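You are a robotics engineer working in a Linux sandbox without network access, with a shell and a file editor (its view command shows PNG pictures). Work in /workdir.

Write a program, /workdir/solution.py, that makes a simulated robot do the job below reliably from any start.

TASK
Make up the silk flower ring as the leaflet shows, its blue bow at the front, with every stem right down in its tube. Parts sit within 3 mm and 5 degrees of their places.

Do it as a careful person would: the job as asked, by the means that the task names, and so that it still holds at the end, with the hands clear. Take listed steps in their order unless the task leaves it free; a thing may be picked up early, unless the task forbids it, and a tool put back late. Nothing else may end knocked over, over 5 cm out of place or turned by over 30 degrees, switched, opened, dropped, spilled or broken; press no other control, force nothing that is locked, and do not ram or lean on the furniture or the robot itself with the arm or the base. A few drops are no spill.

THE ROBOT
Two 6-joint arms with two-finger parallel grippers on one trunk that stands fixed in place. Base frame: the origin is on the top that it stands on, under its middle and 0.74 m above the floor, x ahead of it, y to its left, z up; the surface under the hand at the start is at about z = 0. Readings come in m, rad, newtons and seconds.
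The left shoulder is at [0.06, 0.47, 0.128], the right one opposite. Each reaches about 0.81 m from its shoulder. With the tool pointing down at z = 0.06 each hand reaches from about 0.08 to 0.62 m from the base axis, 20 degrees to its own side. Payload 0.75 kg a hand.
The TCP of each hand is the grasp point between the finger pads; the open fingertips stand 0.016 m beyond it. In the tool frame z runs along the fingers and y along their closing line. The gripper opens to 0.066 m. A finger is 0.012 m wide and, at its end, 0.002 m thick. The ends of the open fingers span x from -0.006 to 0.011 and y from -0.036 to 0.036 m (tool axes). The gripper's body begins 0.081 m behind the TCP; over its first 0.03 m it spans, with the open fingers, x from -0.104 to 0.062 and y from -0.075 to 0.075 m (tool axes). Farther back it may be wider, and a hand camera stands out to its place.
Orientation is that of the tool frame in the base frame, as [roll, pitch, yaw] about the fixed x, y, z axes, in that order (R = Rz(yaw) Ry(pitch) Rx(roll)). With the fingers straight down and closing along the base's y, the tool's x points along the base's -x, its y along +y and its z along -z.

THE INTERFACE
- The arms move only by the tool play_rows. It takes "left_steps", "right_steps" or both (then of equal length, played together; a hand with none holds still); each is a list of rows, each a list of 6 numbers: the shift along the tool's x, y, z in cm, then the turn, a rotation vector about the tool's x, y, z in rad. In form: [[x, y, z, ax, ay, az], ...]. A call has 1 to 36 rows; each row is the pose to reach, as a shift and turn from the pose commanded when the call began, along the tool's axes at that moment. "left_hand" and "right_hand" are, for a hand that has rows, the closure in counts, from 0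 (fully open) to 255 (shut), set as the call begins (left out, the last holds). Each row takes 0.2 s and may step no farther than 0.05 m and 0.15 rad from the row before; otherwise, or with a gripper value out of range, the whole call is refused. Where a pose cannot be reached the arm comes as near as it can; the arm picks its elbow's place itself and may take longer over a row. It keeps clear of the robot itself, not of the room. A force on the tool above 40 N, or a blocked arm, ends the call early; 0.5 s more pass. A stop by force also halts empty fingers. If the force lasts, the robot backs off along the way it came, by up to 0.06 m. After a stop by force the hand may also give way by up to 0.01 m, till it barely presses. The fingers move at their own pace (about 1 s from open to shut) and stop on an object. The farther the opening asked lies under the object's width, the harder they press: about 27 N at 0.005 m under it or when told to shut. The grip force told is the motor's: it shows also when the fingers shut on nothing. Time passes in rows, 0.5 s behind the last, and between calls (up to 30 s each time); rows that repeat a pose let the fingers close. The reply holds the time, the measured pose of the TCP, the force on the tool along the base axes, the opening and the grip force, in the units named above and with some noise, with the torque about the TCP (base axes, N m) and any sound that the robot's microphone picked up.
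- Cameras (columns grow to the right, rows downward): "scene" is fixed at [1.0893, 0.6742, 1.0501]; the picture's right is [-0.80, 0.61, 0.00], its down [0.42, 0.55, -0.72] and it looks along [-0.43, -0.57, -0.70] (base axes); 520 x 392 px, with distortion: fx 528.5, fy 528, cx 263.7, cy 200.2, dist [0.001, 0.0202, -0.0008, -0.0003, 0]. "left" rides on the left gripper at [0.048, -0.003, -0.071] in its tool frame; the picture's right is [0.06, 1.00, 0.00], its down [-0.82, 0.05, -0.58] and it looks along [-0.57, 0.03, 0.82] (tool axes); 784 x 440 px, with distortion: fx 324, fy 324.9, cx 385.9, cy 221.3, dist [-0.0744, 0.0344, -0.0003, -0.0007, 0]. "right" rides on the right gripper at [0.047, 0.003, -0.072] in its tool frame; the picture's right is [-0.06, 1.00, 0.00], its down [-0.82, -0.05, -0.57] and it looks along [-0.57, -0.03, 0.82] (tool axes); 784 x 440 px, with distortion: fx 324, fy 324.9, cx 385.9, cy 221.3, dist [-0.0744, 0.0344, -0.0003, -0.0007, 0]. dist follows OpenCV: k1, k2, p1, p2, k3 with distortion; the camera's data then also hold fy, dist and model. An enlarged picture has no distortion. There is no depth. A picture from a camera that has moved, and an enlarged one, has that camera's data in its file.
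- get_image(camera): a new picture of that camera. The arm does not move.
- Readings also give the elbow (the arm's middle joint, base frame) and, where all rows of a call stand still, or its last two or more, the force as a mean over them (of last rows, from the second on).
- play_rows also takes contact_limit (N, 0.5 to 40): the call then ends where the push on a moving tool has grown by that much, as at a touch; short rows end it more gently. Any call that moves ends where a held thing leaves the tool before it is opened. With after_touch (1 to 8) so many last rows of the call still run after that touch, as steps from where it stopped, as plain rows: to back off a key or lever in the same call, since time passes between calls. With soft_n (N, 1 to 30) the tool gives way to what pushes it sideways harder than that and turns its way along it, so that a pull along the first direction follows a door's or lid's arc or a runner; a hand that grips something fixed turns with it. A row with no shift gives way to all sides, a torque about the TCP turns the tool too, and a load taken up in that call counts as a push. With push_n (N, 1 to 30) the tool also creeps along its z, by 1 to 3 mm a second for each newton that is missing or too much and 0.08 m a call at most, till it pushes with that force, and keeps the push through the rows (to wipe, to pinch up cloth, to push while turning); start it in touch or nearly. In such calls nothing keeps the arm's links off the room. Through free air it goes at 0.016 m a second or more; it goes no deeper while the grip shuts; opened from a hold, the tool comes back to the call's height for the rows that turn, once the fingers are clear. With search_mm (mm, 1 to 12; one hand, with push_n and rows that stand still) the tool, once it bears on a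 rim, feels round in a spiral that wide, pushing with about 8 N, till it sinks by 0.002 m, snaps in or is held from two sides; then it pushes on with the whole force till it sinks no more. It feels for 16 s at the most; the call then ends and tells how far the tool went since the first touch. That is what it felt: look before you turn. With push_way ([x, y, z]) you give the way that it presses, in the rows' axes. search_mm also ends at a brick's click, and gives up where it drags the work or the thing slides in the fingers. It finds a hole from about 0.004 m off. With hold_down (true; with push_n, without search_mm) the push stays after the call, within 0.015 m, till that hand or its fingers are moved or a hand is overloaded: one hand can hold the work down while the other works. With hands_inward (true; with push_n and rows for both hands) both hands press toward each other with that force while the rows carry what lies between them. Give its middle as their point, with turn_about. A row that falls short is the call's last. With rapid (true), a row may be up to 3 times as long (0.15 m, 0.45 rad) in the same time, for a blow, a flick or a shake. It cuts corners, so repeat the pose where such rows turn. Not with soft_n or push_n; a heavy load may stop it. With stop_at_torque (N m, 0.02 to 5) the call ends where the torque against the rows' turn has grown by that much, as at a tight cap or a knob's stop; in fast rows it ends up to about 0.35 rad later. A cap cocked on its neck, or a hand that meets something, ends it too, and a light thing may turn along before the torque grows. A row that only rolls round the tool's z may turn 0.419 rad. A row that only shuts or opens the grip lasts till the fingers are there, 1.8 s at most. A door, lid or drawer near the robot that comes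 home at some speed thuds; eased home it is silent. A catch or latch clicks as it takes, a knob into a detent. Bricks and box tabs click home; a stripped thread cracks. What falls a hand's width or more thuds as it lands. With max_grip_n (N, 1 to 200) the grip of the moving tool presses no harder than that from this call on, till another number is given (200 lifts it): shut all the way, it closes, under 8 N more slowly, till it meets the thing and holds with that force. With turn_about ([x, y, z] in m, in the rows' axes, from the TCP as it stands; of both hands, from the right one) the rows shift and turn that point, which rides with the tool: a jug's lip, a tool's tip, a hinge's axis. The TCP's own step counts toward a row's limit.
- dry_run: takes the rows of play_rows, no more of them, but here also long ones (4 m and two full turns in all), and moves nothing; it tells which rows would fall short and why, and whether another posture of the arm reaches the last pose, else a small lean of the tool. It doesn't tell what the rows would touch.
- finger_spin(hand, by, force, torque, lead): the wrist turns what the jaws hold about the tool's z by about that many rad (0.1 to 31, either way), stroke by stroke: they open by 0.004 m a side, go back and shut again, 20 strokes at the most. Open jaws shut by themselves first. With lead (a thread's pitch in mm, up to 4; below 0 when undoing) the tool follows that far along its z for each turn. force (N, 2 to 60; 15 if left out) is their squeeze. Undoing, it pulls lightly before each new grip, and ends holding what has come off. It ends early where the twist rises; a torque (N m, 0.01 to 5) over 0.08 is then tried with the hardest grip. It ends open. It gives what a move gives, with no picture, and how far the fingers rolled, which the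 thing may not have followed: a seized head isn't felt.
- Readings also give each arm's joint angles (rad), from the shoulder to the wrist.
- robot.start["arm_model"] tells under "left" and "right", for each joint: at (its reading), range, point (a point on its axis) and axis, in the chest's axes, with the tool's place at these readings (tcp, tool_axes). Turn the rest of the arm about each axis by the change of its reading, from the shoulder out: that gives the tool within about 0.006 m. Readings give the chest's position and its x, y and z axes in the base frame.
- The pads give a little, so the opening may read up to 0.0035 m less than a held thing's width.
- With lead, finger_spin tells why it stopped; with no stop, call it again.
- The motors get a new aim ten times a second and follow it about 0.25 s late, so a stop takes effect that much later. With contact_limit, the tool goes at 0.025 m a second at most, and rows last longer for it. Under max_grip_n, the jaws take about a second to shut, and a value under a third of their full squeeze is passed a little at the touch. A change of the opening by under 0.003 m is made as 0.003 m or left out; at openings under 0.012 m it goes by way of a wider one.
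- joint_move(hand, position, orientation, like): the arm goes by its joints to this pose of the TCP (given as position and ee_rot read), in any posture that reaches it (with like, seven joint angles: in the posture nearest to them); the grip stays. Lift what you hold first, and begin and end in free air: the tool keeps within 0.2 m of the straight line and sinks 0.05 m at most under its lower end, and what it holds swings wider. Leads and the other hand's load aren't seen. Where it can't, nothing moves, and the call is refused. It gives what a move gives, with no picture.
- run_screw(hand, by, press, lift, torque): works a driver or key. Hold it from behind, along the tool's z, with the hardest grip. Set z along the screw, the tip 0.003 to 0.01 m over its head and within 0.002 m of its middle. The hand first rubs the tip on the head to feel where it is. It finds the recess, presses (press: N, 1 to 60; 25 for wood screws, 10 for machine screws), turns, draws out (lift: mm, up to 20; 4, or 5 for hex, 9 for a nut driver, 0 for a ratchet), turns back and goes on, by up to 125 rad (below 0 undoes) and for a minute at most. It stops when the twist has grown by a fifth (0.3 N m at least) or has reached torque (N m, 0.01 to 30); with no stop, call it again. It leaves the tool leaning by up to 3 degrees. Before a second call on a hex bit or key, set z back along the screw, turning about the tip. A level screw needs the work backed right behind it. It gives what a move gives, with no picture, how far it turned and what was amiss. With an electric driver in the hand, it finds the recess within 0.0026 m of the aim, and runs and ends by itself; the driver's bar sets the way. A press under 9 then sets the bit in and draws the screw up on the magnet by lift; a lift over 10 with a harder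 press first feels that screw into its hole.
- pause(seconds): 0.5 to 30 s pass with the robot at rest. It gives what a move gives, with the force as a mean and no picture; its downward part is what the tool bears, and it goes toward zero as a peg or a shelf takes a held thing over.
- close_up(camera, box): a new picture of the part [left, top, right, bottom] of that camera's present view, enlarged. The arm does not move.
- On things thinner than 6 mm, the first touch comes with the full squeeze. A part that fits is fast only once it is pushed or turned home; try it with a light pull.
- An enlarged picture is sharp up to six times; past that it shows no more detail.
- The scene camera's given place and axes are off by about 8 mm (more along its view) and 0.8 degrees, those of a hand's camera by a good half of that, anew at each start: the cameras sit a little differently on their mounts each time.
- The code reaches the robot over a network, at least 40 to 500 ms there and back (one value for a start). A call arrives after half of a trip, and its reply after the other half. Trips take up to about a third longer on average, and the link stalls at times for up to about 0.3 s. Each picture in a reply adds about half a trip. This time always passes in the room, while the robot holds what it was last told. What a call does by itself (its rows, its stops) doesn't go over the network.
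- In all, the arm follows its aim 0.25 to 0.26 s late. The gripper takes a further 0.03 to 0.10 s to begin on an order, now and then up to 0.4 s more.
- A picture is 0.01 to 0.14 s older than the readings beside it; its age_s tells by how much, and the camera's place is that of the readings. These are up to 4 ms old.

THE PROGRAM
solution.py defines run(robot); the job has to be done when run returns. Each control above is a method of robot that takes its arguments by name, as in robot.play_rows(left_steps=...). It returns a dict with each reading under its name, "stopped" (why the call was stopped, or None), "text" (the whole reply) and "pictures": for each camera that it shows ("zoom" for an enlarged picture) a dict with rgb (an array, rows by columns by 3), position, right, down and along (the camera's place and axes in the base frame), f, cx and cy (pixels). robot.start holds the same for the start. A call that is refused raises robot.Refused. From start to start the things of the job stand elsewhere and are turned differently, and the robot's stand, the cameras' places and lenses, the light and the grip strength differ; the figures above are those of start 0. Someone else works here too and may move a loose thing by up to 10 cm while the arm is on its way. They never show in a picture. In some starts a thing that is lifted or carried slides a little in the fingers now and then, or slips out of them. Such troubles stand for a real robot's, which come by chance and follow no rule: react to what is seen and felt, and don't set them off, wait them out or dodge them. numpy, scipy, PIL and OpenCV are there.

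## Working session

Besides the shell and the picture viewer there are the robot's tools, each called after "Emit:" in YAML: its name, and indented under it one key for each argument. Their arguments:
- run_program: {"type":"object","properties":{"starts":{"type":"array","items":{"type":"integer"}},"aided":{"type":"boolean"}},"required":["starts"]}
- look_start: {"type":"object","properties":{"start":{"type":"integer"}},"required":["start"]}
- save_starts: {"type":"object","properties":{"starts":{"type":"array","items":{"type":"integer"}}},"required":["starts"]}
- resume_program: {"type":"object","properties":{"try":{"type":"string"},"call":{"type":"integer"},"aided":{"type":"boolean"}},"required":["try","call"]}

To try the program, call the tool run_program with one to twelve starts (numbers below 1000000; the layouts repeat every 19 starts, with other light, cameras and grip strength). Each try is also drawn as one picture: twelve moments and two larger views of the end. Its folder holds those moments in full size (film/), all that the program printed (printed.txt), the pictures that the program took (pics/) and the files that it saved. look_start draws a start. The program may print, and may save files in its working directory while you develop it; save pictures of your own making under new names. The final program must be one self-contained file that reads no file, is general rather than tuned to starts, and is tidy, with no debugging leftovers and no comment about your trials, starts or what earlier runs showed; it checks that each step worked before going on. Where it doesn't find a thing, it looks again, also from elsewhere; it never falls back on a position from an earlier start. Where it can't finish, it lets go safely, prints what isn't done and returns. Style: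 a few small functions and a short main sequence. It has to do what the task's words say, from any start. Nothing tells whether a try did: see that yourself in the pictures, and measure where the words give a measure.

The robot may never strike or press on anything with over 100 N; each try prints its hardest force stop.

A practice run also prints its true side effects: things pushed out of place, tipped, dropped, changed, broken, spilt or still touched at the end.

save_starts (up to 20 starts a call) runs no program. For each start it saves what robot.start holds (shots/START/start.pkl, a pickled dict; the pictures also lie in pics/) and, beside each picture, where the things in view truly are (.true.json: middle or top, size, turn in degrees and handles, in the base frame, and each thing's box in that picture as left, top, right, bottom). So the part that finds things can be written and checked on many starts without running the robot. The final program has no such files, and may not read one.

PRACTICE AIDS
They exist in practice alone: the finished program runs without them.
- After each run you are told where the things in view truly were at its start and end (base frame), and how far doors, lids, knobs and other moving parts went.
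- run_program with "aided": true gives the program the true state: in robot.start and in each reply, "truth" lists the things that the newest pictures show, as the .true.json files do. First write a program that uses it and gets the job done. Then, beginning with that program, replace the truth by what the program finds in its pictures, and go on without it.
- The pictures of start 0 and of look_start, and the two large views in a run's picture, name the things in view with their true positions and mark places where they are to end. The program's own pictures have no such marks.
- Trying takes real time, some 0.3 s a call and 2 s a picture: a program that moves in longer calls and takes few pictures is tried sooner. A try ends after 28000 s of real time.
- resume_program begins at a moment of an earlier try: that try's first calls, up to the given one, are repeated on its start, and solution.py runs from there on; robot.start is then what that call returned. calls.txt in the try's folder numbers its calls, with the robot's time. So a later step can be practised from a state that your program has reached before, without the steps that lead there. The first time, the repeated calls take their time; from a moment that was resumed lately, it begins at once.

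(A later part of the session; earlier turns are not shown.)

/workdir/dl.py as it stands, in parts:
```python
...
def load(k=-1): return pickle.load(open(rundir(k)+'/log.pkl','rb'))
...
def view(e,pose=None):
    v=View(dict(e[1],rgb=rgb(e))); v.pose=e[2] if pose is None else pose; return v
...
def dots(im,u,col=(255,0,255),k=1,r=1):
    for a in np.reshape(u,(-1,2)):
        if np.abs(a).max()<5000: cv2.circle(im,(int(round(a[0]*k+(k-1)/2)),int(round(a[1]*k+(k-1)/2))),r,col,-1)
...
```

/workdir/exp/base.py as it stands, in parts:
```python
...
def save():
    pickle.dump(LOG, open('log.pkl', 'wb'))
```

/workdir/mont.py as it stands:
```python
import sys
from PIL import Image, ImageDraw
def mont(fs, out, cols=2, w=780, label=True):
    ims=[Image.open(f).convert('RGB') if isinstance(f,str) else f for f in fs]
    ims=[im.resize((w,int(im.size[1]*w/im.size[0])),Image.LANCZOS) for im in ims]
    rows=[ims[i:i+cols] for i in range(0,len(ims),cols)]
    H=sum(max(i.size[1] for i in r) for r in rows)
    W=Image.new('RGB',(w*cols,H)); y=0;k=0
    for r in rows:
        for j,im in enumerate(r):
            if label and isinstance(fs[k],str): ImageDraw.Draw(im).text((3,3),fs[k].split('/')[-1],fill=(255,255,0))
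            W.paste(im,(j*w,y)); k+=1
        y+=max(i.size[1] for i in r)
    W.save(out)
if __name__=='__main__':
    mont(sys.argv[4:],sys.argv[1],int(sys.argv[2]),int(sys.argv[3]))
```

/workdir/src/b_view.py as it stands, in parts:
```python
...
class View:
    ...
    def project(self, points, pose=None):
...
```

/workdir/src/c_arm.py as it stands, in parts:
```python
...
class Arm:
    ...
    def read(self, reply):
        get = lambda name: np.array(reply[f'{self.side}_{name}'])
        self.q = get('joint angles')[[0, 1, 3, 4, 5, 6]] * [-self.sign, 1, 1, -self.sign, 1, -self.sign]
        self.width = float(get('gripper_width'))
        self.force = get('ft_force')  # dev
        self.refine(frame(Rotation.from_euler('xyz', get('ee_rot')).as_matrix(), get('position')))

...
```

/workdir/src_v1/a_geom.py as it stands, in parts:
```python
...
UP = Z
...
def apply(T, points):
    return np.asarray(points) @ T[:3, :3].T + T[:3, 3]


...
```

```bash
cd /workdir; cat src/f_plan.py src/g_cell.py
```

```text
# ---------------------------------------------------------------- choosing a grasp

PAD = np.array([0.0025, 0, 0.004])
Grasp = namedtuple('Grasp', 'cost arm part lean take put')


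def held_pose(kind, lean):
    """A part's frame in the tool frame, when the tool leans from the part's axis by so many degrees."""
    return inverse(frame(p=UP * kind.hold) @ leaning(UP, X, lean) @ frame(p=-PAD))


def hand_points(opening):
    """Points on the fingers, the camera, the gripper's body and the wrist, in the tool frame."""
    fingers = [(0.0025 + x * (0.006 + 0.28 * back), y * (opening / 2 + 0.002 + 0.41 * back), 0.016 - back)
               for x, y, back in product((-1, 0, 1), (-1, 1), (0, 0.01, 0.02, 0.04, 0.06, 0.08))]
    return np.array([*fingers, *product((0.04, 0.062), (-0.015, 0.015), (-0.066,)),
                     *product((-0.025, 0.02, 0.062), np.linspace(-0.075, 0.075, 7), (-0.081, -0.11)),
                     *product((-0.104, -0.065), (-0.025, 0, 0.025), (-0.081, -0.135)),
                     *product((-0.045, 0.045), (-0.03, 0.03), (-0.15, -0.2, -0.24))])


def clearance(points, cylinders):
    """The least distance from points to the leaflet and to cylinders (top, axis, radius) that reach far down."""
    tops, axes, radii = cylinders
    to = points[:, None] - tops
    above = dot(to, axes)
    beside = np.linalg.norm(to - above * axes, axis=2) - radii
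    above = above[..., 0]
    gaps = np.hypot(np.maximum(above, 0), np.maximum(beside, 0)) + np.minimum(np.maximum(above, beside), 0)
    x, y, z = points.T
    return min(gaps.min(), np.max([(x - 0.29 + 0.6 * z) * 0.86, np.abs(y + 0.055) - 0.24, z - 0.27], 0).min())


def obstacles(ring, parts):
    rows = [(UP * BOARD, UP, 2), (ring[:3, 3] + UP * DECK, UP, 0.125)]
    rows += [(apply(ring, mouth), ring[:3, :3] @ axis, TUBE_RADIUS) for mouth, axis in zip(MOUTHS, AXES)]
    rows += [(apply(p.pose, UP * p.kind.length), p.pose[:3, 2], p.kind.radius) for p in parts]
    rows += [(p.mark + UP * 0.014, UP, 0.005) for p in parts if p.kind is CANDLE]
    return [np.array(column) for column in zip(*rows)]


def easy(q):
    """Whether the wrist is well within its range, and bent enough to turn every way."""
    return abs(q[3]) < 2.4 and 0.25 < q[4] < 2.1 and abs(q[5]) < 2.8


def best_spin(arm, pose, held, opening, cylinders, spins):
    """Turn a part's frame about its axis so that the hand is clear and within reach; gives a cost and that frame."""
    best, points = (np.inf, None), np.concatenate([hand_points(opening) - Z * back for back in (0, 0.03, 0.06)])
    for spin in spins:
        way = turn(UP * np.radians(spin)) @ ((pose[:3, 3] - arm.shoulder) * [1, 1, 0])
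        part = standing(pose[:3, 3], pose[:3, 2], way)
        T = part @ inverse(held)
        q, far = zip(*(arm.posture(U) for U in (T, shifted(T, pose[:3, 2] * 0.035), T @ frame(p=-Z * 0.06))))
        cost = (max(far[0] - 0.585, far[1] - 0.589, (0.24 - min(far)) / 8, 0) / 0.005) ** 2 + (spin / 50) ** 2 \
            + (q[0][3] / 0.9) ** 2 + (max(0.5 - np.min(q, 0)[4], 0) / 0.1) ** 2
        if cost < min(best[0], 25) and all(map(easy, q)):
            gap = clearance(apply(T, points), cylinders)
            cost += (max(0.015 - gap, 0) / 0.004) ** 2
            if gap > -0.002 and cost < best[0]:
                best = (cost, part)
    return best


def choose_grasp(arm, sources, target, ring, parts):
    """The easiest way for an arm to take one of these parts to a target pose, or None."""
    kind, best = sources[0].kind, None
    spins = [0, 15, -15, 30, -30, 45, -45, 60, -60, 75, -75, 90, -90, 110, -110]
    for part in sources:
        cylinders = obstacles(ring, [p for p in parts if p is not part])
        for lean in range(5, 71, 5):
            held, cost = held_pose(kind, lean), ((lean - 15) / 15) ** 2
            if best and cost > best.cost:
                continue
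            putting, put = best_spin(arm, target, held, 2 * kind.radius + 0.008, cylinders, spins[:7])
            if put is not None:
                taking, take = best_spin(arm, part.pose, held, 2 * kind.radius + 0.02, cylinders, spins)
                if take is not None and (not best or cost + taking + putting < best.cost):
                    best = Grasp(cost + taking + putting, arm, part, lean, take, put)
    return best


# ---------------------------------------------------------------- the work place

# Eyes and targets from the ring's middle, for the left hand; the right hand's are mirrored.
RING_VIEWS = (((-0.13, 0.17, 0.28), (0, 0, 0)), ((-0.02, 0.19, 0.22), (0, 0, 0.03)),
              ((-0.15, 0.11, 0.22), (0, 0, 0.03)), ((-0.14, 0.19, 0.2), (0, 0, 0.11)),
              ((-0.14, 0.27, 0.28), (0, 0, 0.07)))
RACK_VIEWS = (((0, 0.44, 0.33), (0, 0.16, 0)), ((-0.13, 0.42, 0.33), (0.03, 0.16, 0)),
              ((-0.17, 0.29, 0.35), (0.08, 0.29, 0)))
CLEAR = 0.14


def raised(T, height, point=np.zeros(3)):
    return shifted(T, UP * max(height - apply(T, point)[2], 0))


class Cell:
    """What is known of the ring and the parts, and the looking that keeps it up to date."""

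    def __init__(self, robot):
        self.robot, self.arms = robot, [Arm(robot, 'left'), Arm(robot, 'right')]
        self.ring, self.parts, self.scene = None, [], None

    def other(self, arm):
        return self.arms[arm is self.arms[0]]

    def target(self, index):
        place = PLACES[index]
        return self.ring @ standing(place.mouth - place.axis * place.depth, place.axis)

    def station(self, arm, eye, target):
        arm.go([raised(arm.tool(), 0.19), arm.aimed(np.array(eye), np.array(target))], opening=JAWS)

    def park(self, arm):
        self.station(arm, (0.27, arm.sign * 0.40, 0.33), (0.47, arm.sign * 0.33, 0.05))

    def tour(self, arm, views):
        for eye, target in views:
            self.station(arm, *(self.ring[:3, 3] + np.array([eye, target]) * [1, arm.sign, 1]))
            yield arm.look()

    def overlook(self, points=None):
        """A picture from the scene camera."""
        view = picture(self.robot, 'scene', self.scene, points)
        self.scene = self.scene or view
        view.pose = self.scene.pose
        keep('look', id=view.id, pose=view.pose, side='scene')  # dev
        return view

    def rack_pictures(self):
        return [self.overlook(self.ring[:3, 3] + list(product((-0.14, 0.14), (0.16 * s, 0.42 * s), (0, 0.1))))
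                for s in (1, -1)]

    def set_up(self):
        for arm in self.arms:
            arm.anchor(0.02)
            self.park(arm)
        ring = find_ring(self.overlook())
        close = self.overlook(apply(ring, np.r_[INNER * 0.15, MOUTHS * 1.1]))
        self.ring = find_ring(close, ring)
        register(close, self.ring, True)
        self.ring = face_bow([close], self.ring)
        self.scene.pose, views = close.pose, []
        views = self.rack_pictures()
        for arm in self.arms:
            views += self.calibrate(arm)
        self.parts = standing_parts(views, self.ring)

    def survey(self):
        for arm in self.arms:
            self.park(arm)
        self.overlook(apply(self.ring, np.r_[INNER * 0.15, MOUTHS * 1.1]))  # dev
        views = self.rack_pictures()
        for arm in self.arms:
            views += self.tour(arm, RACK_VIEWS)
        self.parts = [p for p in self.parts if p.place is not None] + standing_parts(views, self.ring)

    def calibrate(self, arm):
        given, mounts, sightings, views = arm.mount, [], [], []
        for view in self.tour(arm, RING_VIEWS + RACK_VIEWS):
            mount = measure_mount(arm, view) if len(mounts) < 4 else None
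            if mount is not None:
                mounts.append(difference(given, frame(given[:3, :3], mount[:3, 3])))
            mount = given @ nudge(np.median(mounts or [np.zeros(6)], 0))
            view.pose = arm.tool() @ (arm.mount if sightings else mount)
            if len(views) < 7 and register(view, self.ring, True) > 120:
                sightings.append((arm.q, view))
                calibrate(arm, mount, self.ring, sightings)
            views.append(view)
        return views

    def watch(self, grasp, rank=0):
        """Station the idle hand so that it sees the place past the other parts, and square to the working hand."""
        arm, foot, axis = self.other(grasp.arm), grasp.put[:3, 3], grasp.put[:3, 2]
        others = [p for p in self.parts if p is not grasp.part]
        shank = foot + np.linspace(0.03, 0.07, 9)[:, None] * axis
        blocks = np.array([np.r_[apply(p.pose, UP * s), r] for p in others for s, r in
                           ((p.kind.hold, p.kind.radius + 0.003), (0.055, 0.01), (0.04, 0.01))])
        nearest = max(foot, grasp.take[:3, 3], key=lambda p: p[1] * arm.sign) * [1, 1, 0]
        target, cylinders, stations = (foot + self.ring[:3, 3]) / 2 + UP * 0.08, obstacles(self.ring, others), []
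        for a, far, z in product(np.radians(np.arange(60, 146, 8.5)), (0.32, 0.39), (0.21, 0.29, 0.37)):
            eye = nearest + heading(a * arm.sign) * far + UP * z
            T = arm.aimed(eye, target)
            q, far = arm.posture(T)
            if 0.22 < far < 0.57 and easy(q) and clearance(apply(T, hand_points(JAWS)), cylinders) > 0.025:
                rays, to = unit(shank - eye)[:, None], blocks[:, :3] - eye
                hidden = (np.linalg.norm(np.cross(rays, to), axis=2) < blocks[:, 3]) & ((shank[4] - eye - to) @ rays[4, 0] > 0)
                square = min(abs(across(eye - foot, axis) @ grasp.put[:3, 1]), 0.85)
                worth = square * (1 - hidden.any(1).mean()) * np.linalg.norm(np.cross(rays[4, 0], axis))
                stations.append((worth - 0.3 * np.linalg.norm(eye - foot), eye, square, hidden.any(1).mean()))
        stations.sort(key=lambda s: -s[0])
        note('   watch', len(stations), *stations[min(rank * 3, len(stations) - 1)])  # dev
        self.station(arm, stations[min(rank * 3, len(stations) - 1)][1], target)

    def sightings(self, arm, part):
        """Views of the ring and a part: the working hand's and the idle hand's, then also the scene camera's."""
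        ends = apply(part.pose, np.array(list(product((-0.03, 0.03), (-0.03, 0.03), (-0.01, part.kind.length)))))
        points, views = np.r_[apply(self.ring, np.r_[MOUTHS * [1.1, 1.1, 1], PLAIN]), ends], []
        for look in (lambda _: arm.look(), self.other(arm).look, self.overlook):
            view = look(points)
            before = view.pose
            n = register(view, self.ring)
            off = apply(before @ inverse(view.pose), part.pose[:3, 3]) - part.pose[:3, 3]
            note('      reg', n, off * 1000, difference(before, view.pose)[3:] * 1000)  # dev
            keep('reg', id=view.id, before=before, pose=view.pose, n=n)  # dev
            if n < 60:
                view.pose = before
            views.append(view)
            if len(views) > 1:
                yield views
```

```bash
cd /workdir; cat src/h_job.py src/dev.py exp/e8.py; cat dl.py sm.py gv.py tl.py pl2.py
```

```text
# ---------------------------------------------------------------- the job

def take(cell, grasp):
    """Grip a part and lift it clear; gives its frame in the tool frame."""
    arm, part, kind = grasp.arm, grasp.part, grasp.part.kind
    held = held_pose(kind, grasp.lean)
    T = grasp.take @ inverse(held)
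    before = T @ frame(p=-Z * 0.06)
    arm.go([raised(arm.tool(), 0.18), raised(before, 0.18), before], opening=min(2 * kind.radius + 0.02, JAWS))
    view = arm.look()
    keep('approach', id=view.id, kind=kind.name, pose=part.pose, vpose=view.pose)  # dev
    off = spot(view, part, 0.008)
    pose, agree = gauge([view], kind, grasp.take, (0.012, 0.005))
    note('   shank', agree, apply(pose, Z * kind.hold) * 1000 - apply(grasp.take, Z * kind.hold) * 1000)  # dev
    if agree[0] >= 8 and (off is None or kind in (CUP, CANDLE)):
        off = apply(pose, Z * kind.hold) - apply(grasp.take, Z * kind.hold)
    note('   approach', None if off is None else off * 1000, difference(arm.tool(), before) * 1000)  # dev
    if off is None:
        raise Trouble(f'the {kind.name} is not where it was seen')
    T = shifted(T, off * 0.8)
    arm.go([T], step=0.015, within=0.0015)
    arm.grip(0.0, 7, max_grip_n=10)
    note('   width', arm.width * 1000, difference(arm.tool(), T) * 1000)  # dev
    check_hold(arm, kind)
    held = shifted(held, difference(arm.tool(), T)[:3] * [1, 0, 1])
    bring(arm, part, held, [arm.tool() @ held @ frame(p=Z * 0.035)], 0.012)
    part.place = None
    return held


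def check_hold(arm, kind):
    if abs(arm.width - 2 * kind.radius + 0.003) > 0.008:
        raise Trouble(f'the {kind.name} is not between the fingers')


def bring(arm, part, held, poses, step=0.04, **options):
    arm.go([pose @ inverse(held) for pose in poses], held[:3, 3], held[:3, 2], step, **options)
    check_hold(arm, part.kind)


def measure(cell, arm, part, held, reaches, tag=''):
    """A held part's frame in the tool frame, and whether the cameras pin it down."""
    part.pose = arm.tool() @ held
    for views in cell.sightings(arm, part):
        keep('gauge', ids=[v.id for v in views], poses=[v.pose for v in views], kind=part.kind.name, pose=arm.tool() @ held, tag=tag, tool=arm.tool())  # dev
        pose, agree = gauge(views, part.kind, arm.tool() @ held, reaches)
        note('   gauge', tag, agree, difference(arm.tool() @ held, pose) * 1000, arm.width * 1000, arm.force)  # dev
        if pinned(views, agree, pose):
            return inverse(arm.tool()) @ pose, True
    return held, False


def enter(cell, grasp, held, place, last):
    """One try at setting a held part's foot into its place; gives its frame in the tool frame and whether it is in."""
    arm, part = grasp.arm, grasp.part
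    at = lambda height: grasp.put @ frame(p=Z * height)
    error = lambda pose: difference(pose, arm.tool() @ held)
    bring(arm, part, held, [raised(arm.tool() @ held, CLEAR), raised(at(place.depth + 0.014), CLEAR)])
    held, sure = measure(cell, arm, part, held, (0.03, 0.006), 'high')
    if not sure:
        return held, False
    bring(arm, part, held, [at(place.depth + 0.04), at(place.depth + 0.014)], 0.02)
    note('   hover', error(at(place.depth + 0.014)) * 1000)  # dev
    held, sure = measure(cell, arm, part, held, (0.006, 0.004), 'low')
    if not sure and not last:
        return held, False
    bring(arm, part, held, [at(place.depth + 0.005)], 0.005, within=0.0008)
    note('   near', error(at(place.depth)) * 1000)  # dev
    bring(arm, part, held, [at(max(place.depth - 0.012, 0))], 0.005, learn=False)
    note('   mid', error(at(0)) * 1000)  # dev
    seen, sure = measure(cell, arm, part, held, (0.006, 0.004), 'mid')
    off = difference(grasp.put, arm.tool() @ seen)
    note('   in', off * 1000, sure)  # dev
    if (sure or last) and np.hypot(*off[:2]) < 0.003 and off[2] < place.depth - 0.003:
        return held, True
    bring(arm, part, held, [at(place.depth + 0.02)], 0.01)
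    return held, False


def put(cell, grasp, held, index):
    arm, part = grasp.arm, grasp.part
    for attempt in range(4):
        held, inside = enter(cell, grasp, held, PLACES[index], attempt >= 2)
        if inside:
            break
        note('RETRY')  # dev
        cell.watch(grasp, attempt + 1)
    else:
        note('FORCED')  # dev
    bring(arm, part, held, [grasp.put @ frame(p=-Z * 0.003)], 0.005, learn=False)
    note('   full', difference(grasp.put, arm.tool() @ held) * 1000, arm.force)  # dev
    arm.grip(arm.width + 0.012)
    arm.go([arm.tool() @ frame(p=-Z * 0.055)], step=0.015)
    part.pose, part.place = grasp.put, index
    views = next(cell.sightings(arm, part))
    keep('done', ids=[v.id for v in views], poses=[v.pose for v in views], kind=part.kind.name, part=part.pose)  # dev
    pose, agree = gauge(views, part.kind, part.pose, (0.008, 0.004))
    note('   seen', *[None if o is None else o * 1000 for o in [spot(v, part, 0.01) for v in views]], agree, difference(part.pose, pose) * 1000)  # dev


def plan(cell, index):
    """The next carry toward filling a place: straight there, or by way of a free tube that both hands reach."""
    kind = PLACES[index].kind
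    sources = [p for p in cell.parts if p.kind is kind and not p.home]
    free = [i for i in range(16) if all(p.place != i for p in cell.parts)]
    free.sort(key=lambda i: cell.target(i)[0, 3] - (PLACES[i].kind is kind) * 0.05)
    options = []
    for goal in [index] + free[:3] * (kind.shank < TUBE_RADIUS) if sources else []:
        grasps = [choose_grasp(arm, sources, cell.target(goal), cell.ring, cell.parts) for arm in cell.arms]
        options += [(g.cost + 12 * (goal != index), goal, g) for g in grasps if g]
        if options and min(options, key=lambda o: o[0])[0] < 12:
            break
    if options:
        return min(options, key=lambda o: o[0])[1:]
    raise Trouble(f'no {kind.name} can be taken to its place')


def fill(cell, index):
    for _ in range(4):
        try:
            goal, grasp = plan(cell, index)
            note('JOB', index, goal, grasp.part.kind.name, grasp.arm.side, grasp.lean, grasp.cost, grasp.part.pose[:3, 3] * 1000)  # dev
            cell.watch(grasp)
            put(cell, grasp, take(cell, grasp), goal)
            truth_note(cell, goal)  # dev
            if goal == index:
                grasp.part.home = True
                return
        except Trouble as trouble:
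            note('TROUBLE', trouble)  # dev
            cell.survey()
            note('parts', len(cell.parts))  # dev
            return

# ---- development hooks
import pickle, time, zlib
LOG = []
class Spy:
    def __init__(s, robot):
        s._r = robot; s.start = robot.start; s.Refused = robot.Refused; s.n = 0; s.truth = robot.start.get('truth')
    def __getattr__(s, name):
        f = getattr(s._r, name)
        def g(**kw):
            r = f(**kw); s.n += 1
            if r.get('truth'): s.truth = r['truth']
            if r.get('stopped'): note('STOP', name, r['stopped'])
            LOG.append(('call', s.n, name, kw, {k: v for k, v in r.items() if k != 'pictures'}))
            return r
        return g
_vi = View.__init__
def _init(self, data):
    _vi(self, data)
    self.id = len(LOG)
    LOG.append(('view', dict(data, rgb=cv2.imencode('.png', data['rgb'])[1]), self.pose.copy()))
View.__init__ = _init
NOTES = []
def note(*a):
    s = ' '.join(np.array2string(np.asarray(x), precision=2, suppress_small=True, max_line_width=300) if isinstance(x, (np.ndarray, float)) else str(x) for x in a)
    NOTES.append(s); open('notes.txt', 'a').write(f'[{len(LOG)}] ' + s + '\n')
def keep(_t, **kw): LOG.append((_t, kw))
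def dump(): pickle.dump(LOG, open('log.pkl', 'wb'))
def truth_note(cell, index):
    T = cell.robot.truth
    if not T: return
    b = [t for t in T if 'base' in t['name']]
    if not b: return
    b = b[0]; yaw = np.radians(b['yaw'] - 90); R = frame(turn(UP * yaw), np.r_[b['centre'][:2], 0] - heading(yaw) * 0.0025)
    P = PLACES[index]; want = P.mouth - P.axis * (P.depth - P.kind.length / 2)
    t = min(T, key=lambda t: np.linalg.norm(apply(inverse(R), t['centre']) - want) + ('base' in t['name']))
    note('   TRUTH', t['name'], (apply(inverse(R), t['centre']) - want) * 1000, t['tilt'], t['foot_top_z'], b['centre'], b['yaw'])
def run(robot):
    robot = Spy(robot)
    try:
        cell = Cell(robot); cell.set_up()
        note('parts', len(cell.parts))
        for i in sum(STEPS, []):
            fill(cell, i)
        for a in cell.arms: cell.park(a)
        cell.overlook(apply(cell.ring, np.r_[INNER * 0.15, MOUTHS * [1.3, 1.3, 2.4]]))
    finally:
        dump()
import glob, pickle, sys, os
import numpy as np, cv2
from PIL import Image
from mont import mont
np.set_printoptions(precision=2, suppress=True, linewidth=220)
exec(''.join(open(f).read() for f in sorted(glob.glob('/workdir/src/[a-z]_*.py'))))
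def rundir(k):
    return sorted(glob.glob('/workdir/runs/*'))[k] if isinstance(k,int) else glob.glob(f'/workdir/runs/{k}*')[0]
def load(k=-1): return pickle.load(open(rundir(k)+'/log.pkl','rb'))
def rgb(e): return cv2.imdecode(e[1]['rgb'],1)
def view(e,pose=None):
    v=View(dict(e[1],rgb=rgb(e))); v.pose=e[2] if pose is None else pose; return v
def views(L): return [i for i,e in enumerate(L) if e[0]=='view']
def pil(e,text=None):
    im=rgb(e) if isinstance(e,tuple) else np.ascontiguousarray(e).astype(np.uint8)
    if text is not None: cv2.putText(im,str(text),(4,18),0,0.6,(255,255,0),2)
    return Image.fromarray(im)
def dots(im,u,col=(255,0,255),k=1,r=1):
    for a in np.reshape(u,(-1,2)):
        if np.abs(a).max()<5000: cv2.circle(im,(int(round(a[0]*k+(k-1)/2)),int(round(a[1]*k+(k-1)/2))),r,col,-1)
def note(*a): pass
def keep(*a,**k): pass
import sys,glob,re
for d in sorted(glob.glob(f'/workdir/runs/{sys.argv[1]}*')):
    out=[]
    for l in open(d+'/notes.txt'):
        m=re.match(r'\[(\d+)\]\s+(.*)',l)
        if not m: continue
        i,t=m.groups(); t=re.sub(r'\s+',' ',t)
        if t.startswith('JOB'):
            w=t.split(); out.append(f'{w[2]}{"L" if " left " in t else "R"}'); job=i
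        elif t.startswith('RETRY'): out[-1]+='+'
        elif t.startswith(('TROUBLE','STOP','FORCED','GIVE','MOVED','LYING')): out.append(f'<{job if out else 0}-{i} {t[:70]}>')
        elif t.startswith('parts') and t!='parts 18': out.append(f'<{t}>')
        elif t.startswith('seen None'): out[-1]+=f'?{i}'
    print(d.split('/')[-1],' '.join(out))
from dl import *
K={k.name:k for k in KINDS}
def show(L,e,size=(520,292)):
    ims=[]
    for i,T in zip(e[1]['ids'],e[1]['poses']):
        v=view(L[i],T); im=np.ascontiguousarray(v.rgb).astype(np.uint8); k=K[e[1]['kind']]; P=e[1].get('pose',e[1].get('part'))
        u=v.project(apply(P,np.outer(np.linspace(0,k.length,12),UP))); dots(im,u)
        c=v.project(apply(P,UP*0.035)); w=int(np.clip(v.scale(apply(P,UP*0.035))*0.11,130,392)); h=w*size[1]//size[0]; x=int(np.clip(c[0]-w,0,784-2*w)); y=int(np.clip(c[1]-h,0,440-2*h))
        im=cv2.resize(im[y:y+2*h,x:x+2*w],size,interpolation=cv2.INTER_CUBIC); ims.append(np.array(pil(im,f"{i} {e[0]} {e[1].get('tag','')}")))
    return np.vstack(ims)
if __name__=='__main__':
    L=load(sys.argv[1]); a,b=int(sys.argv[2]),int(sys.argv[3])
    E=[e for e in L[a:b] if e[0] in ('gauge','done')]
    Image.fromarray(np.hstack([show(L,e,(420,292)) for e in E]) if 0 else np.hstack([show(L,e,(400,225)) for e in E])).save('v/m.png')
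from dl import *
def timeline(r):
    L=load(r); last={}; job=''
    for i,e in enumerate(L):
        if e[0]=='call' and e[4].get('truth'):
            T=e[4]['truth']
            if last and len(T)==len(last.get('T',[])) and [t['name'] for t in T]==[t['name'] for t in last['T']]:
                pass
            yield i,e[1],T
if __name__=='__main__':
  for r in sys.argv[1:]:
    prev=None; print(r)
    for i,n,T in timeline(r):
        cur=[(t['name'].replace('silk ','')[:5],np.array(t['centre']),t) for t in T]
        low=[(k,c,t) for k,c,t in cur if (c[2]<0.056 and t['tilt']<8) or k=='flowe' or k not in('daisy','rose ','anemo','berry','eucal')]
        if prev is None: prev=[(k,c) for k,c,t in low]; continue
        ch=[]
        for k,c,t in low:
            same=[(np.linalg.norm((c-p)[:2]),j) for j,(kk,p) in enumerate(prev) if kk==k]
            d,j=min(same,default=(1,None))
            if d>0.004:
                ch.append(f'{k}{(c*1000).round()}'+(f'd{d*1000:.0f}' if d<0.07 else ''))
                if d<0.03: prev[j]=(k,c)
                else: prev.append((k,c))
        if ch: print('  ',i,n,*ch)
from dl import *
import json,time
class Fake:
    def __init__(s,k): s.start=pickle.load(open(f'shots/{k}/start.pkl','rb'))
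NAMES={'ber':BERRY,'ros':ROSE,'euc':EUCALYPTUS,'ane':ANEMONE,'dai':DAISY}
def layout(k):
    d=json.load(open(f'shots/{k}/pics/000_scene.true.json')); d=d['things'] if isinstance(d,dict) and 'things' in d else d
    b=[t for t in d if 'base' in t['name']][0]; yaw=np.radians(b['yaw']-90); ring=frame(turn(UP*yaw),np.r_[b['centre'][:2],0]-heading(yaw)*0.0025)
    parts=[Part(NAMES[t['name'].replace('silk ','')[:3]],frame(p=np.r_[t['centre'][:2],BOARD])) for t in d if t is not b and t['name'].replace('silk ','')[:3] in NAMES]
    P=lambda kind,s:[p.pose[:3,3] for p in parts if p.kind is kind and p.pose[1,3]*s>0]
    ane=P(ANEMONE,-1)[0]; dai=min(P(DAISY,-1),key=lambda p:p[1]); ber=max(P(BERRY,-1),key=lambda p:p[1])
    parts.append(Part(CUP,frame(p=ber+ane-dai)))
    r0,r1=sorted(P(ROSE,1),key=lambda p:p[0]); e=min(P(EUCALYPTUS,1),key=lambda p:p[1])
    parts.append(Part(CANDLE,frame(p=2*e-r1))); parts.append(Part(BERRY,frame(p=r0+e-r1)))
    return ring,parts
if __name__=='__main__':
  for k in map(int,sys.argv[1:]):
    ring,parts=layout(k); arms=[Arm(Fake(0),s) for s in ('left','right')]; print(k,len(parts),ring[:2,3]); t0=time.time()
    for i in [11 if j==-1 else j for j in sum(([-1,13] if j==13 else [j] for j in sum(STEPS,[])),[])]:
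        P=PLACES[i]; target=ring@standing(P.mouth-P.axis*P.depth,P.axis)
        G=[]
        for a in arms:
            src=[p for p in parts if p.kind is P.kind and (p.place is None or (i==13 and p.place==11))]
            if src: G.append(choose_grasp(a,src,target,ring,parts))
        G=[g for g in G if g]
        if not G: print('  ',i,P.kind.name,'NONE'); continue
        g=min(G,key=lambda g:g.cost); H=inverse(held_pose(P.kind,g.lean)); cyl=obstacles(ring,[p for p in parts if p is not g.part]); out=[]
        for F,o in ((g.take,.02),(g.put,.008)):
            T=F@H; q,far=g.arm.posture(T); out+=['|',round(far*1000),round(clearance(apply(T,hand_points(2*P.kind.radius+o)),cyl)*1000),round(angle(T[:3,2],-UP)),q[3:].round(1)]
        if g.cost>6: print('  ',i,P.kind.name[:5],g.arm.side[0],round(g.cost,1),'lean',g.lean,g.part.pose[:2,3],*out)
        g.part.pose=target; g.part.place=i
    print('  t',round(time.time()-t0))
```

View /workdir/start0/pics/000_scene.png

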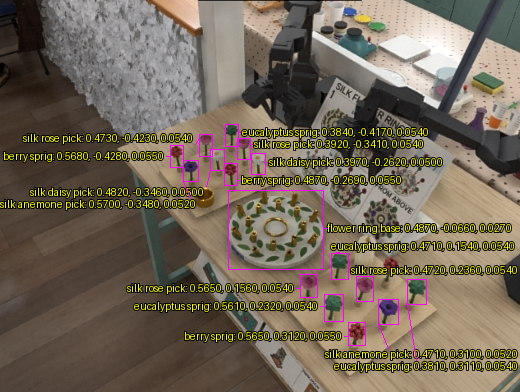

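```bash
cd /workdir; python3 sm.py 013; ls runs | tail -15; ls runs/013_start4; awk -F'[][]' '$2>=1380 && $2<=1560' runs/013_start4/notes.txt; python3 gv.py 013_start4 1402 1537
```

```text
013_start1 16R 0R 7R 5R 6R 1L 3L 2L 4R 8L 15R+ 14R 9L 10L 11L 13R 11L 12R 17L
013_start11 16R+ 0R 7R 5R 6R 1L 3L 2L 4R 8L 15R 14R 9L 10L 11L 13R 11L 12R 17L
013_start12 16R 0R 7R 5R 6R 1L 3L 2L 4R 11L 13R 12R 9L++ 15R 14R 9L++++ <1177-1291 FORCED>?1305 10L 11L 13R 11L 12L 17L
013_start2 16R 0R 7R 5R 6R 1L 3L 2L 4R 8L 15R 14R 9L 10L 12L 13R 12L 11L <1214-1282 TROUBLE no berry sprig can be taken to its place> 17L
013_start3 16R 0R 7R 5R 6R 1L 3L 2L 4R 8L 15R 14R 9L 10L 11L 13R 11L 12R 17L
013_start4 16R?168 0R 7R 5R 6R 1L 3L 2L 4R 11L 13R 14R 9L 15R 14R 9L++++ <1087-1241 FORCED>?1255 10L 11L 13R++?1537 11L 12R 17L
013_start5 16R 0R 7R 5R 6R 1L 3L 2L 4R 11L 13R 12R 9L 15R 14R 9L++?1231 10L+++ 11L 13R 11L 12R 17L
013_start6 16R 0R 7R 5R 6R 1L 3L 2L 4R 8L 15R 14R 9L 10L 11L+ 13R <1118-1120 STOP play_rows stopped in row 17 (right hand): the force on the tool p> <1118-1126 TROUBLE the eucalyptus sprig is not where it was seen> 11L <1169-1177 TROUBLE the eucalyptus sprig is not where it was seen> 12R 17L++++ <1303-1496 FORCED>?1510
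013_start7 16R 0R 7R 5R 6R 1L 3L 2L 4R <634-642 TROUBLE the daisy is not where it was seen> 8L 15R 14R 9L 10L 11L 13R 11L 12R 17L
013_start8 16R 0R 7R 5R 6R 1L 3L 2L 4R 8L 15R 14R 9L 10L++++ <932-1116 FORCED>?1130 11L 13R <1192-1194 STOP play_rows stopped in row 9 (right hand): the force on the tool pa> <1192-1200 STOP play_rows stopped in row 13 (right hand): the force on the tool p> <1192-1203 TROUBLE the eucalyptus sprig is not between the fingers> 11R <1246-1263 TROUBLE the eucalyptus sprig is not between the fingers> 12R?1376 17L++++ <1376-1565 FORCED>
011_start8
012_start0
012_start10
012_start5
012_start9
013_start1
013_start11
013_start12
013_start2
013_start3
013_start4
013_start5
013_start6
013_start7
013_start8
calls.txt
film
film.png
log.pkl
notes.txt
pics
printed.txt
solution.py
[1383]       reg 167 [-1.39  1.05  1.7 ] [-1.57 -3.21  1.98]
[1385]    seen [-2.54  1.19 -2.57] [-3.07  1.01 -2.35] [4, 14] [ -0.12   2.02   0.19  36.41 -59.68   0.  ]
[1385]    TRUTH eucalyptus sprig [-1.9   0.7  -0.24] 25 [0.012, 0.115] [0.494, -0.037, 0.027] 89.
[1385] JOB 13 13 eucalyptus sprig right 15 2.99 [375.77  23.01  22.98]
[1385]    watch 49 0.12 [0.18 0.28 0.29] 0.85 0.67
[1393]    shank [12] [-4.04  3.34 -2.05]
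[1393]    approach [-4.18  0.97 -1.96] [-1.64 -1.05 -2.3  -0.51 -5.95  0.57]
[1395]       off [1.81 2.21 3.33] [0. 0. 1.]
[1397]       off [-1.55 -2.15 -3.78] [0. 0. 1.]
[1399]       off [-0.63  1.85  0.84] [0. 0. 1.]
[1402]    width 39.2 [-0.73  0.88  3.09 -1.64  0.96  2.13]
[1409]       reg 75 [ 0.67 -0.1   0.41] [-2.72 -2.88  2.48]
[1413]       reg 175 [ 0.52  0.01 -0.58] [-2.2  -4.75  0.49]
[1415]    gauge high [17, 25] [  2.19  -2.05   0.03 -24.52 -12.43  -0.  ] 39.2 [6.9 4.6 1.8]
[1417]    hover [ 1.95 -1.39  0.87 -0.23 -5.99 -4.16]
[1420]       reg 48 [ 0.1  -1.19  1.16] [ 0.19 -0.01  3.13]
[1424]       reg 170 [ 0.5   0.42 -0.28] [-2.87 -5.55  0.63]
[1426]    gauge low [8, 7] [-4.28  1.14  0.    5.42 -0.44 -0.  ] 39.1 [1.8 0.7 3.6]
[1429]       reg 194 [-0.19 -0.57 -0.69] [0.07 1.74 2.69]
[1431]    gauge low [7, 7, 7] [-4.52  1.74  0.01 15.81  5.27 -0.  ] 39.1 [1.8 0.7 3.6]
[1431] RETRY
[1431]    watch 49 0.1 [0.14 0.33 0.29] 0.85 0.67
[1438]       reg 74 [ 1.13 -0.25  0.55] [-2.19 -4.44  0.88]
[1442]       reg 170 [0.51 0.19 0.28] [-0.69 -4.14  1.42]
[1444]    gauge high [0, 18] [  29.19    0.78    6.08   10.24 -399.98    0.  ] 39.1 [-5.8 -3.  -2.1]
[1447]       reg 196 [-0.47 -1.38 -1.28] [0.4  1.06 3.69]
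[1449]    gauge high [0, 18, 25] [  29.46   -0.38    6.38  -21.37 -409.52   -0.  ] 39.1 [-5.8 -3.  -2.1]
[1451]    hover [ 0.3  -0.67 -0.24  0.15  2.11  5.34]
[1454]       reg 91 [ 0.42  0.01 -0.89] [ 5.76 -5.26 -0.35]
[1458]       reg 170 [0.28 0.65 0.34] [-1.24 -5.09  0.33]
[1460]    gauge low [0, 8] [ -2.66   0.16   0.03   1.   -25.68   0.  ] 38.8 [1.4 0.1 3.7]
[1463]       reg 196 [-0.4  -0.86 -0.97] [0.3  1.37 2.94]
[1465]    gauge low [0, 8, 8] [ -2.51   0.98   0.05  -0.52 -36.32  -0.  ] 38.8 [1.4 0.1 3.7]
[1465] RETRY
[1465]    watch 49 0.09 [0.11 0.21 0.37] 0.85 0.67
[1472]       reg 55 [ 0.35 -0.21 -0.65] [ 4.91 -4.1   4.88]
[1476]       reg 181 [ 0.44 -0.52 -0.64] [-5.01 -5.02 -0.26]
[1478]    gauge high [0, 24] [  31.54    0.91    7.12   12.2  -433.19    0.  ] 38.9 [5.8 3.2 1.3]
[1481]       reg 196 [-0.28 -1.   -1.  ] [0.6  1.3  2.97]
[1483]    gauge high [0, 25, 25] [  31.71   -3.32    7.4   -44.54 -439.77   -0.  ] 38.9 [5.8 3.2 1.3]
[1485]    hover [ 0.25 -1.51  0.76 -6.68 -3.68 -0.16]
[1488]       reg 92 [ 0.77  0.14 -1.17] [ 7.99 -2.14  2.69]
[1492]       reg 176 [-0.21  0.08  0.23] [-2.32 -5.08 -0.81]
[1494]    gauge low [0, 6] [-3.21  0.02  0.    1.17  3.69 -0.  ] 38.5 [ 0.7 -0.4  2.6]
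[1497]       reg 194 [-0.06 -0.36 -0.5 ] [0.28 1.52 2.45]
[1499]    gauge low [0, 6, 7] [ -3.17   1.73   0.01   7.88 -10.49   0.  ] 38.5 [ 0.7 -0.4  2.6]
[1501]       off [-1.19 -0.32 -0.97] [ 0.56  0.08 -0.82]
[1503]       off [-0.87  0.24 -0.44] [ 0.56  0.08 -0.82]
[1505]       off [-0.7   0.23 -0.49] [ 0.56  0.08 -0.82]
[1507]    near [ 0.72  0.12  5.07  0.6  -2.84 -0.12]
[1509]    mid [ 2.21 -3.72 22.72  1.05 -6.7  -6.29]
[1512]       reg 82 [ 1.09 -0.66  0.  ] [5.87 1.13 4.71]
[1516]       reg 174 [-0.48 -0.28  0.76] [-1.98 -4.68 -0.83]
[1518]    gauge mid [0, 15] [ -3.19  -0.01   0.08   2.14 -45.73   0.  ] 38.6 [-3.  -4.2 14.1]
[1521]       reg 190 [-0.26 -0.54 -0.69] [0.28 1.89 1.52]
[1523]    gauge mid [0, 16, 14] [ -3.34   4.18   0.17  46.31 -46.74   0.  ] 38.6 [-3.  -4.2 14.1]
[1523]    in [ -0.56  -0.09  24.59  46.95 -55.29  -8.38] True
[1525]    full [  3.89  -2.46  -0.77  -2.96 -12.36  -0.34] [2.1 1.1 5.3]
[1531]       reg 91 [ 1.53  1.78 -0.08] [ 9.44 -6.57 -1.79]
[1535]       reg 168 [-0.55  0.04  1.1 ] [-1.27 -4.21 -0.5 ]
[1537]    seen None None [0, 13] [  0.73   0.07   0.09   1.64 -48.47   0.  ]
[1537]    TRUTH berry sprig [-1.23 -2.46  0.76] 26 [0.013, 0.117] [0.494, -0.037, 0.027] 89.
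[1537] JOB 11 11 eucalyptus sprig left 15 0.59 [455.06 166.32  10.12]
[1537]    watch 37 0.4 [ 0.06 -0.2   0.37] 0.78 0.
[1545]    shank [9] [-0.49  0.08 -0.  ]
[1545]    approach [ 0.09  0.87 -0.5 ] [ 0.04  1.92 -0.39 -0.41 -1.95  2.31]
[1547]       off [-0.09  0.31 -0.57] [0. 0. 1.]
[1548]    width 38.9 [-1.32 -0.25 -1.86 -1.56 -1.92 -0.56]
[1555]       reg 101 [-0.11 -1.45 -0.68] [-9.98 -1.45 -0.4 ]
[1559]       reg 179 [-1.25  0.71  0.78] [-2.81 -2.18  3.6 ]Traceback (most recent call last):
  File "/workdir/gv.py", line 14, in <module>
    Image.fromarray(np.hstack([show(L,e,(420,292)) for e in E]) if 0 else np.hstack([show(L,e,(400,225)) for e in E])).save('v/m.png')
                                                                          ~~~~~~~~~^^^^^^^^^^^^^^^^^^^^^^^^^^^^^^^^^^
    return _nx.concatenate(arrs, 1, dtype=dtype, casting=casting)
           ~~~~~~~~~~~~~~~^^^^^^^^^^^^^^^^^^^^^^^^^^^^^^^^^^^^^^^
ValueError: all the input array dimensions except for the concatenation axis must match exactly, but along dimension 0, the array at index 0 has size 450 and the array at index 2 has size 675
```

```bash
cd /workdir; python3 - <<'E'
import re
s=open('gv.py').read()
s=s.replace("    return np.vstack(ims)","    while len(ims)<3: ims.append(ims[0]*0)\n    return np.vstack(ims)")
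s=s.replace("    E=[e for e in L[a:b] if e[0] in ('gauge','done')]","    E=[e for e in L[a:b] if e[0] in ('gauge','done')]\n    E=[e for k,e in enumerate(E) if not (k+1<len(E) and E[k+1][1]['ids'][0]==e[1]['ids'][0])]")
open('gv.py','w').write(s)
E
python3 gv.py 013_start4 1402 1470
```

```text
(no output)
```

View /workdir/v/m.png

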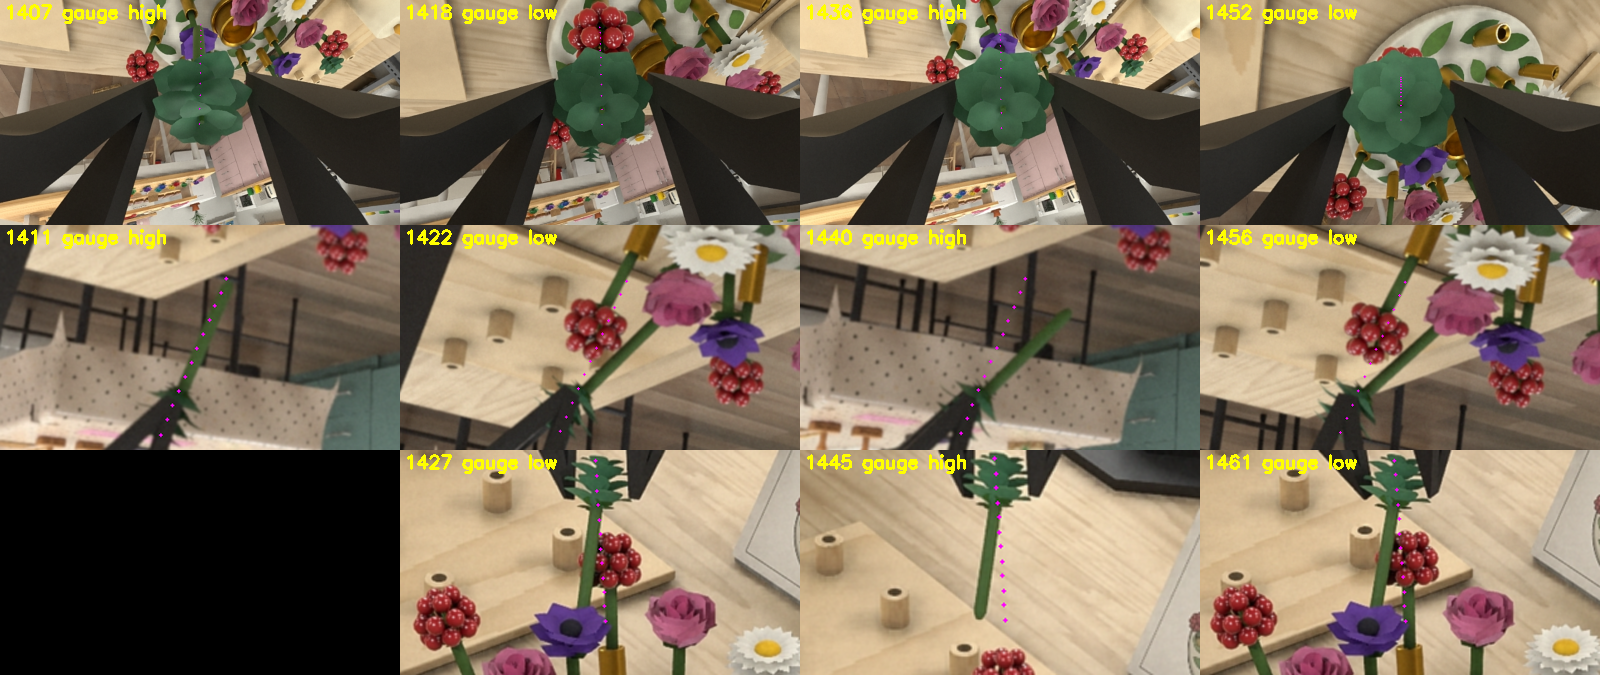

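```bash
cd /workdir; awk -F'[][]' '$2>=625 && $2<=660' runs/013_start7/notes.txt; python3 - <<'E'
from dl import *
L=load('013_start7')
ims=[]
for i,e in enumerate(L[560:660],560):
    if e[0]=='approach':
        v=view(L[e[1]['id']],e[1]['vpose']); im=np.ascontiguousarray(v.rgb).astype(np.uint8)
        dots(im,v.project(apply(e[1]['pose'],np.outer(np.linspace(0,.082,12),UP))),r=2); ims.append(im)
        print(i,e[1]['kind'],e[1]['pose'][:3,3])
Image.fromarray(np.hstack(ims)).save('v/m.png')
E
python3 tl.py 013_start7 | head -30
```

```text
[628]       reg 69 [ 0.48 -0.69 -0.02] [ 7.55 -0.07  1.47]
[632]       reg 168 [ 0.13 -0.19  0.7 ] [0.36 0.23 1.16]
[634]    seen [ 1.03 -1.96  0.83] [ 2.96 -0.48 -0.87] [12, 12] [-0.13  0.06  0.03 21.73 16.43 -0.  ]
[634]    TRUTH silk anemone pick [ 0.54 -0.49  0.5 ] 2 [0.019, 0.106] [0.49, -0.035, 0.027] 94.
[634] JOB 4 4 daisy right 10 0.8 [ 454.26 -355.52    8.64]
[634]    watch 40 0.52 [0.08 0.19 0.37] 0.85 0.
[642]    shank [6] [-0.18  0.06  0.  ]
[642]    approach None [-0.61  0.2   0.01  0.17  0.79 -0.45]
[642] TROUBLE the daisy is not where it was seen
571 anemone [0.41 0.33 0.01]
641 daisy [ 0.45 -0.36  0.01]
013_start7
   636 229 daisy[ 458. -354.   50.]d5
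```

View /workdir/v/m.png

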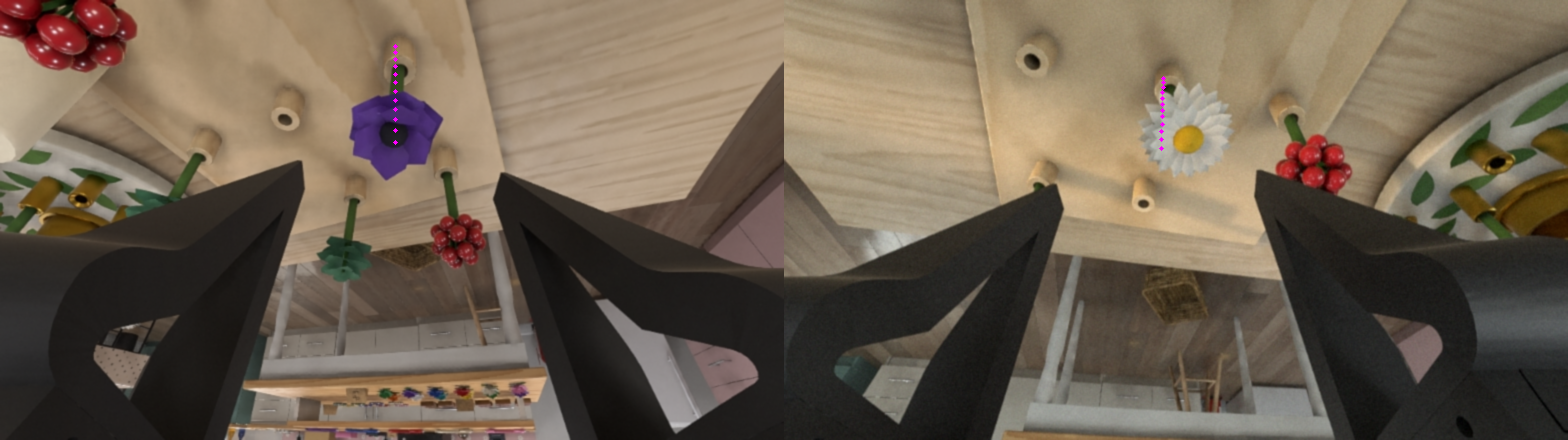

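```bash
cd /workdir; python3 - <<'E'
from dl import *
L=load('013_start7')
last=None
for i,e in enumerate(L[:700]):
    if e[0]=='call' and e[4].get('truth'):
        for t in e[4]['truth']:
            c=np.array(t['centre'])
            if np.hypot(*(c[:2]-[.456,-.355]))<.02:
                s=(t['name'],t['centre'],t['tilt'])
                if s!=last: print(i,e[1],e[2],s,e[4].get('t'),np.round(e[4].get('right_position',[0]),3)); last=s
E
grep -n JOB runs/013_start7/notes.txt | head -12; sed -n 225,232p runs/013_start7/calls.txt | cut -c1-200
```

```text
2 1 joint_move ('silk daisy pick', [0.46, -0.359, 0.05], 3) 1.0 [ 0.41 -0.28  0.22]
636 229 play_rows ('silk daisy pick', [0.458, -0.354, 0.05], 7) 440.9 [ 0.45 -0.36  0.15]
5:[100] JOB 16 16 candle cup right 10 9.23 [ 542.88 -274.54   10.28]
33:[168] JOB 0 0 daisy right 30 2.52 [ 364.51 -277.14    9.19]
60:[236] JOB 7 7 rose right 20 0.11 [ 447.88 -431.57    9.7 ]
85:[298] JOB 5 5 rose right 15 0.1 [ 363.33 -354.77    9.98]
111:[362] JOB 6 6 anemone right 10 0.5 [ 541.61 -349.48   10.72]
140:[436] JOB 1 1 rose left 30 1.18 [523.36 186.     8.12]
165:[498] JOB 3 3 rose left 15 0. [420.59 256.05   8.63]
192:[564] JOB 2 2 anemone left 20 1.79 [411.79 328.18   7.05]
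220:[634] JOB 4 4 daisy right 10 0.8 [ 454.26 -355.52    8.64]
226:[685] JOB 8 8 berry sprig left 55 11.29 [506.79 341.36  10.16]
253:[753] JOB 15 15 eucalyptus sprig right 50 8.7 [ 358.16 -430.59    8.1 ]
280:[821] JOB 14 14 berry sprig right 15 0.26 [ 544.46 -429.34   10.22]
225 430.9 s play_rows
226 431.2 s get_image
227 431.6 s close_up
228 436.4 s play_rows
229 440.9 s play_rows
230 441.3 s get_image
231 445.2 s play_rows
232 448.1 s play_rows
```

```bash
cd /workdir; python3 - <<'E'
import glob,re,numpy as np
for d in sorted(glob.glob('runs/01[23]_*')):
    job=''; out=[]; first=True
    for l in open(d+'/notes.txt'):
        m=re.match(r'\[(\d+)\]\s+(.*)',l)
        if not m: continue
        i,t=m.groups()
        if t.startswith('JOB'): job=' '.join(t.split()[1:8]); n=0
        if t.startswith('gauge'):
            tag=t.split()[1]; b=re.findall(r'\[([^\]]*)\]',t); ag=eval('['+b[0]+']'); x=np.array(b[1].split(),float)
            lim=9 if tag=='high' else 3.5
            if np.hypot(*x[:2])>lim and n<2 and sorted(ag)[-2]>=9: out.append(f'   {i} {job[:36]} {tag} {ag} {x[:5].round(0)}'); n+=1
    print(d); print('\n'.join(out))
E
```

```text
runs/012_start0
   1052 13 11 eucalyptus sprig left 15 0.17 high [20, 15] [  8.   4.   0.  54. -81.]
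   1063 13 11 eucalyptus sprig left 15 0.17 low [18, 23] [-15.   2.   1.  20. 143.]
runs/012_start10

runs/012_start5

runs/012_start9
   474 1 1 rose left 35 4.69 [452.38 mid [19, 23] [-4.  0.  0.  1. 56.]
runs/013_start1

runs/013_start11

runs/013_start12
   1237 9 9 eucalyptus sprig left 15 2.78 high [0, 23, 23] [  39.   -6.   10.  -58. -512.]
   1289 9 9 eucalyptus sprig left 15 2.78 high [9, 10, 0] [  5.  18.   2. 196. -52.]
runs/013_start2

runs/013_start3

runs/013_start4
   1145 9 9 eucalyptus sprig left 15 2.77 high [0, 25, 20] [  27.   -4.    7.  -66. -409.]
   1197 9 9 eucalyptus sprig left 15 2.77 high [9, 0, 9] [  12.    5.    1.   49. -126.]
   1449 13 13 eucalyptus sprig right 15 2.99 high [0, 18, 25] [  29.   -0.    6.  -21. -410.]
   1483 13 13 eucalyptus sprig right 15 2.99 high [0, 25, 25] [  32.   -3.    7.  -45. -440.]
runs/013_start5
   1148 9 9 eucalyptus sprig left 15 2.77 high [0, 25, 17] [  23.   -2.    4.  -22. -320.]
   1182 9 9 eucalyptus sprig left 15 2.77 high [0, 15, 13] [  47.   -0.   11.   37. -535.]
runs/013_start6
   1244 12 12 berry sprig right 15 0.81 high [17, 24] [-3. 10.  0. 88.  8.]
   1249 12 12 berry sprig right 15 0.81 high [17, 25, 25] [ -2.   9.   0.  62. -76.]
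   1327 17 17 candle left 30 2.04 [369.04 high [21, 24] [-9.  1.  0.  5. 17.]
runs/013_start7
   1201 11 11 eucalyptus sprig left 15 0.19 mid [21, 19] [  5.   0.   0.   1. -70.]
runs/013_start8
   1026 10 10 berry sprig left 5 0.59 low [10, 23] [  1.  -9.   0. -62.  -9.]
   1070 10 10 berry sprig left 5 0.59 high [0, 25, 25] [-2. 10.  0. 56.  9.]
   1490 17 17 candle left 25 0.44 [397.98 high [18, 25] [-12.   3.   0.  17.  34.]
   1501 17 17 candle left 25 0.44 [397.98 low [24, 19] [ 10.  -2.   0. -24. -34.]
```

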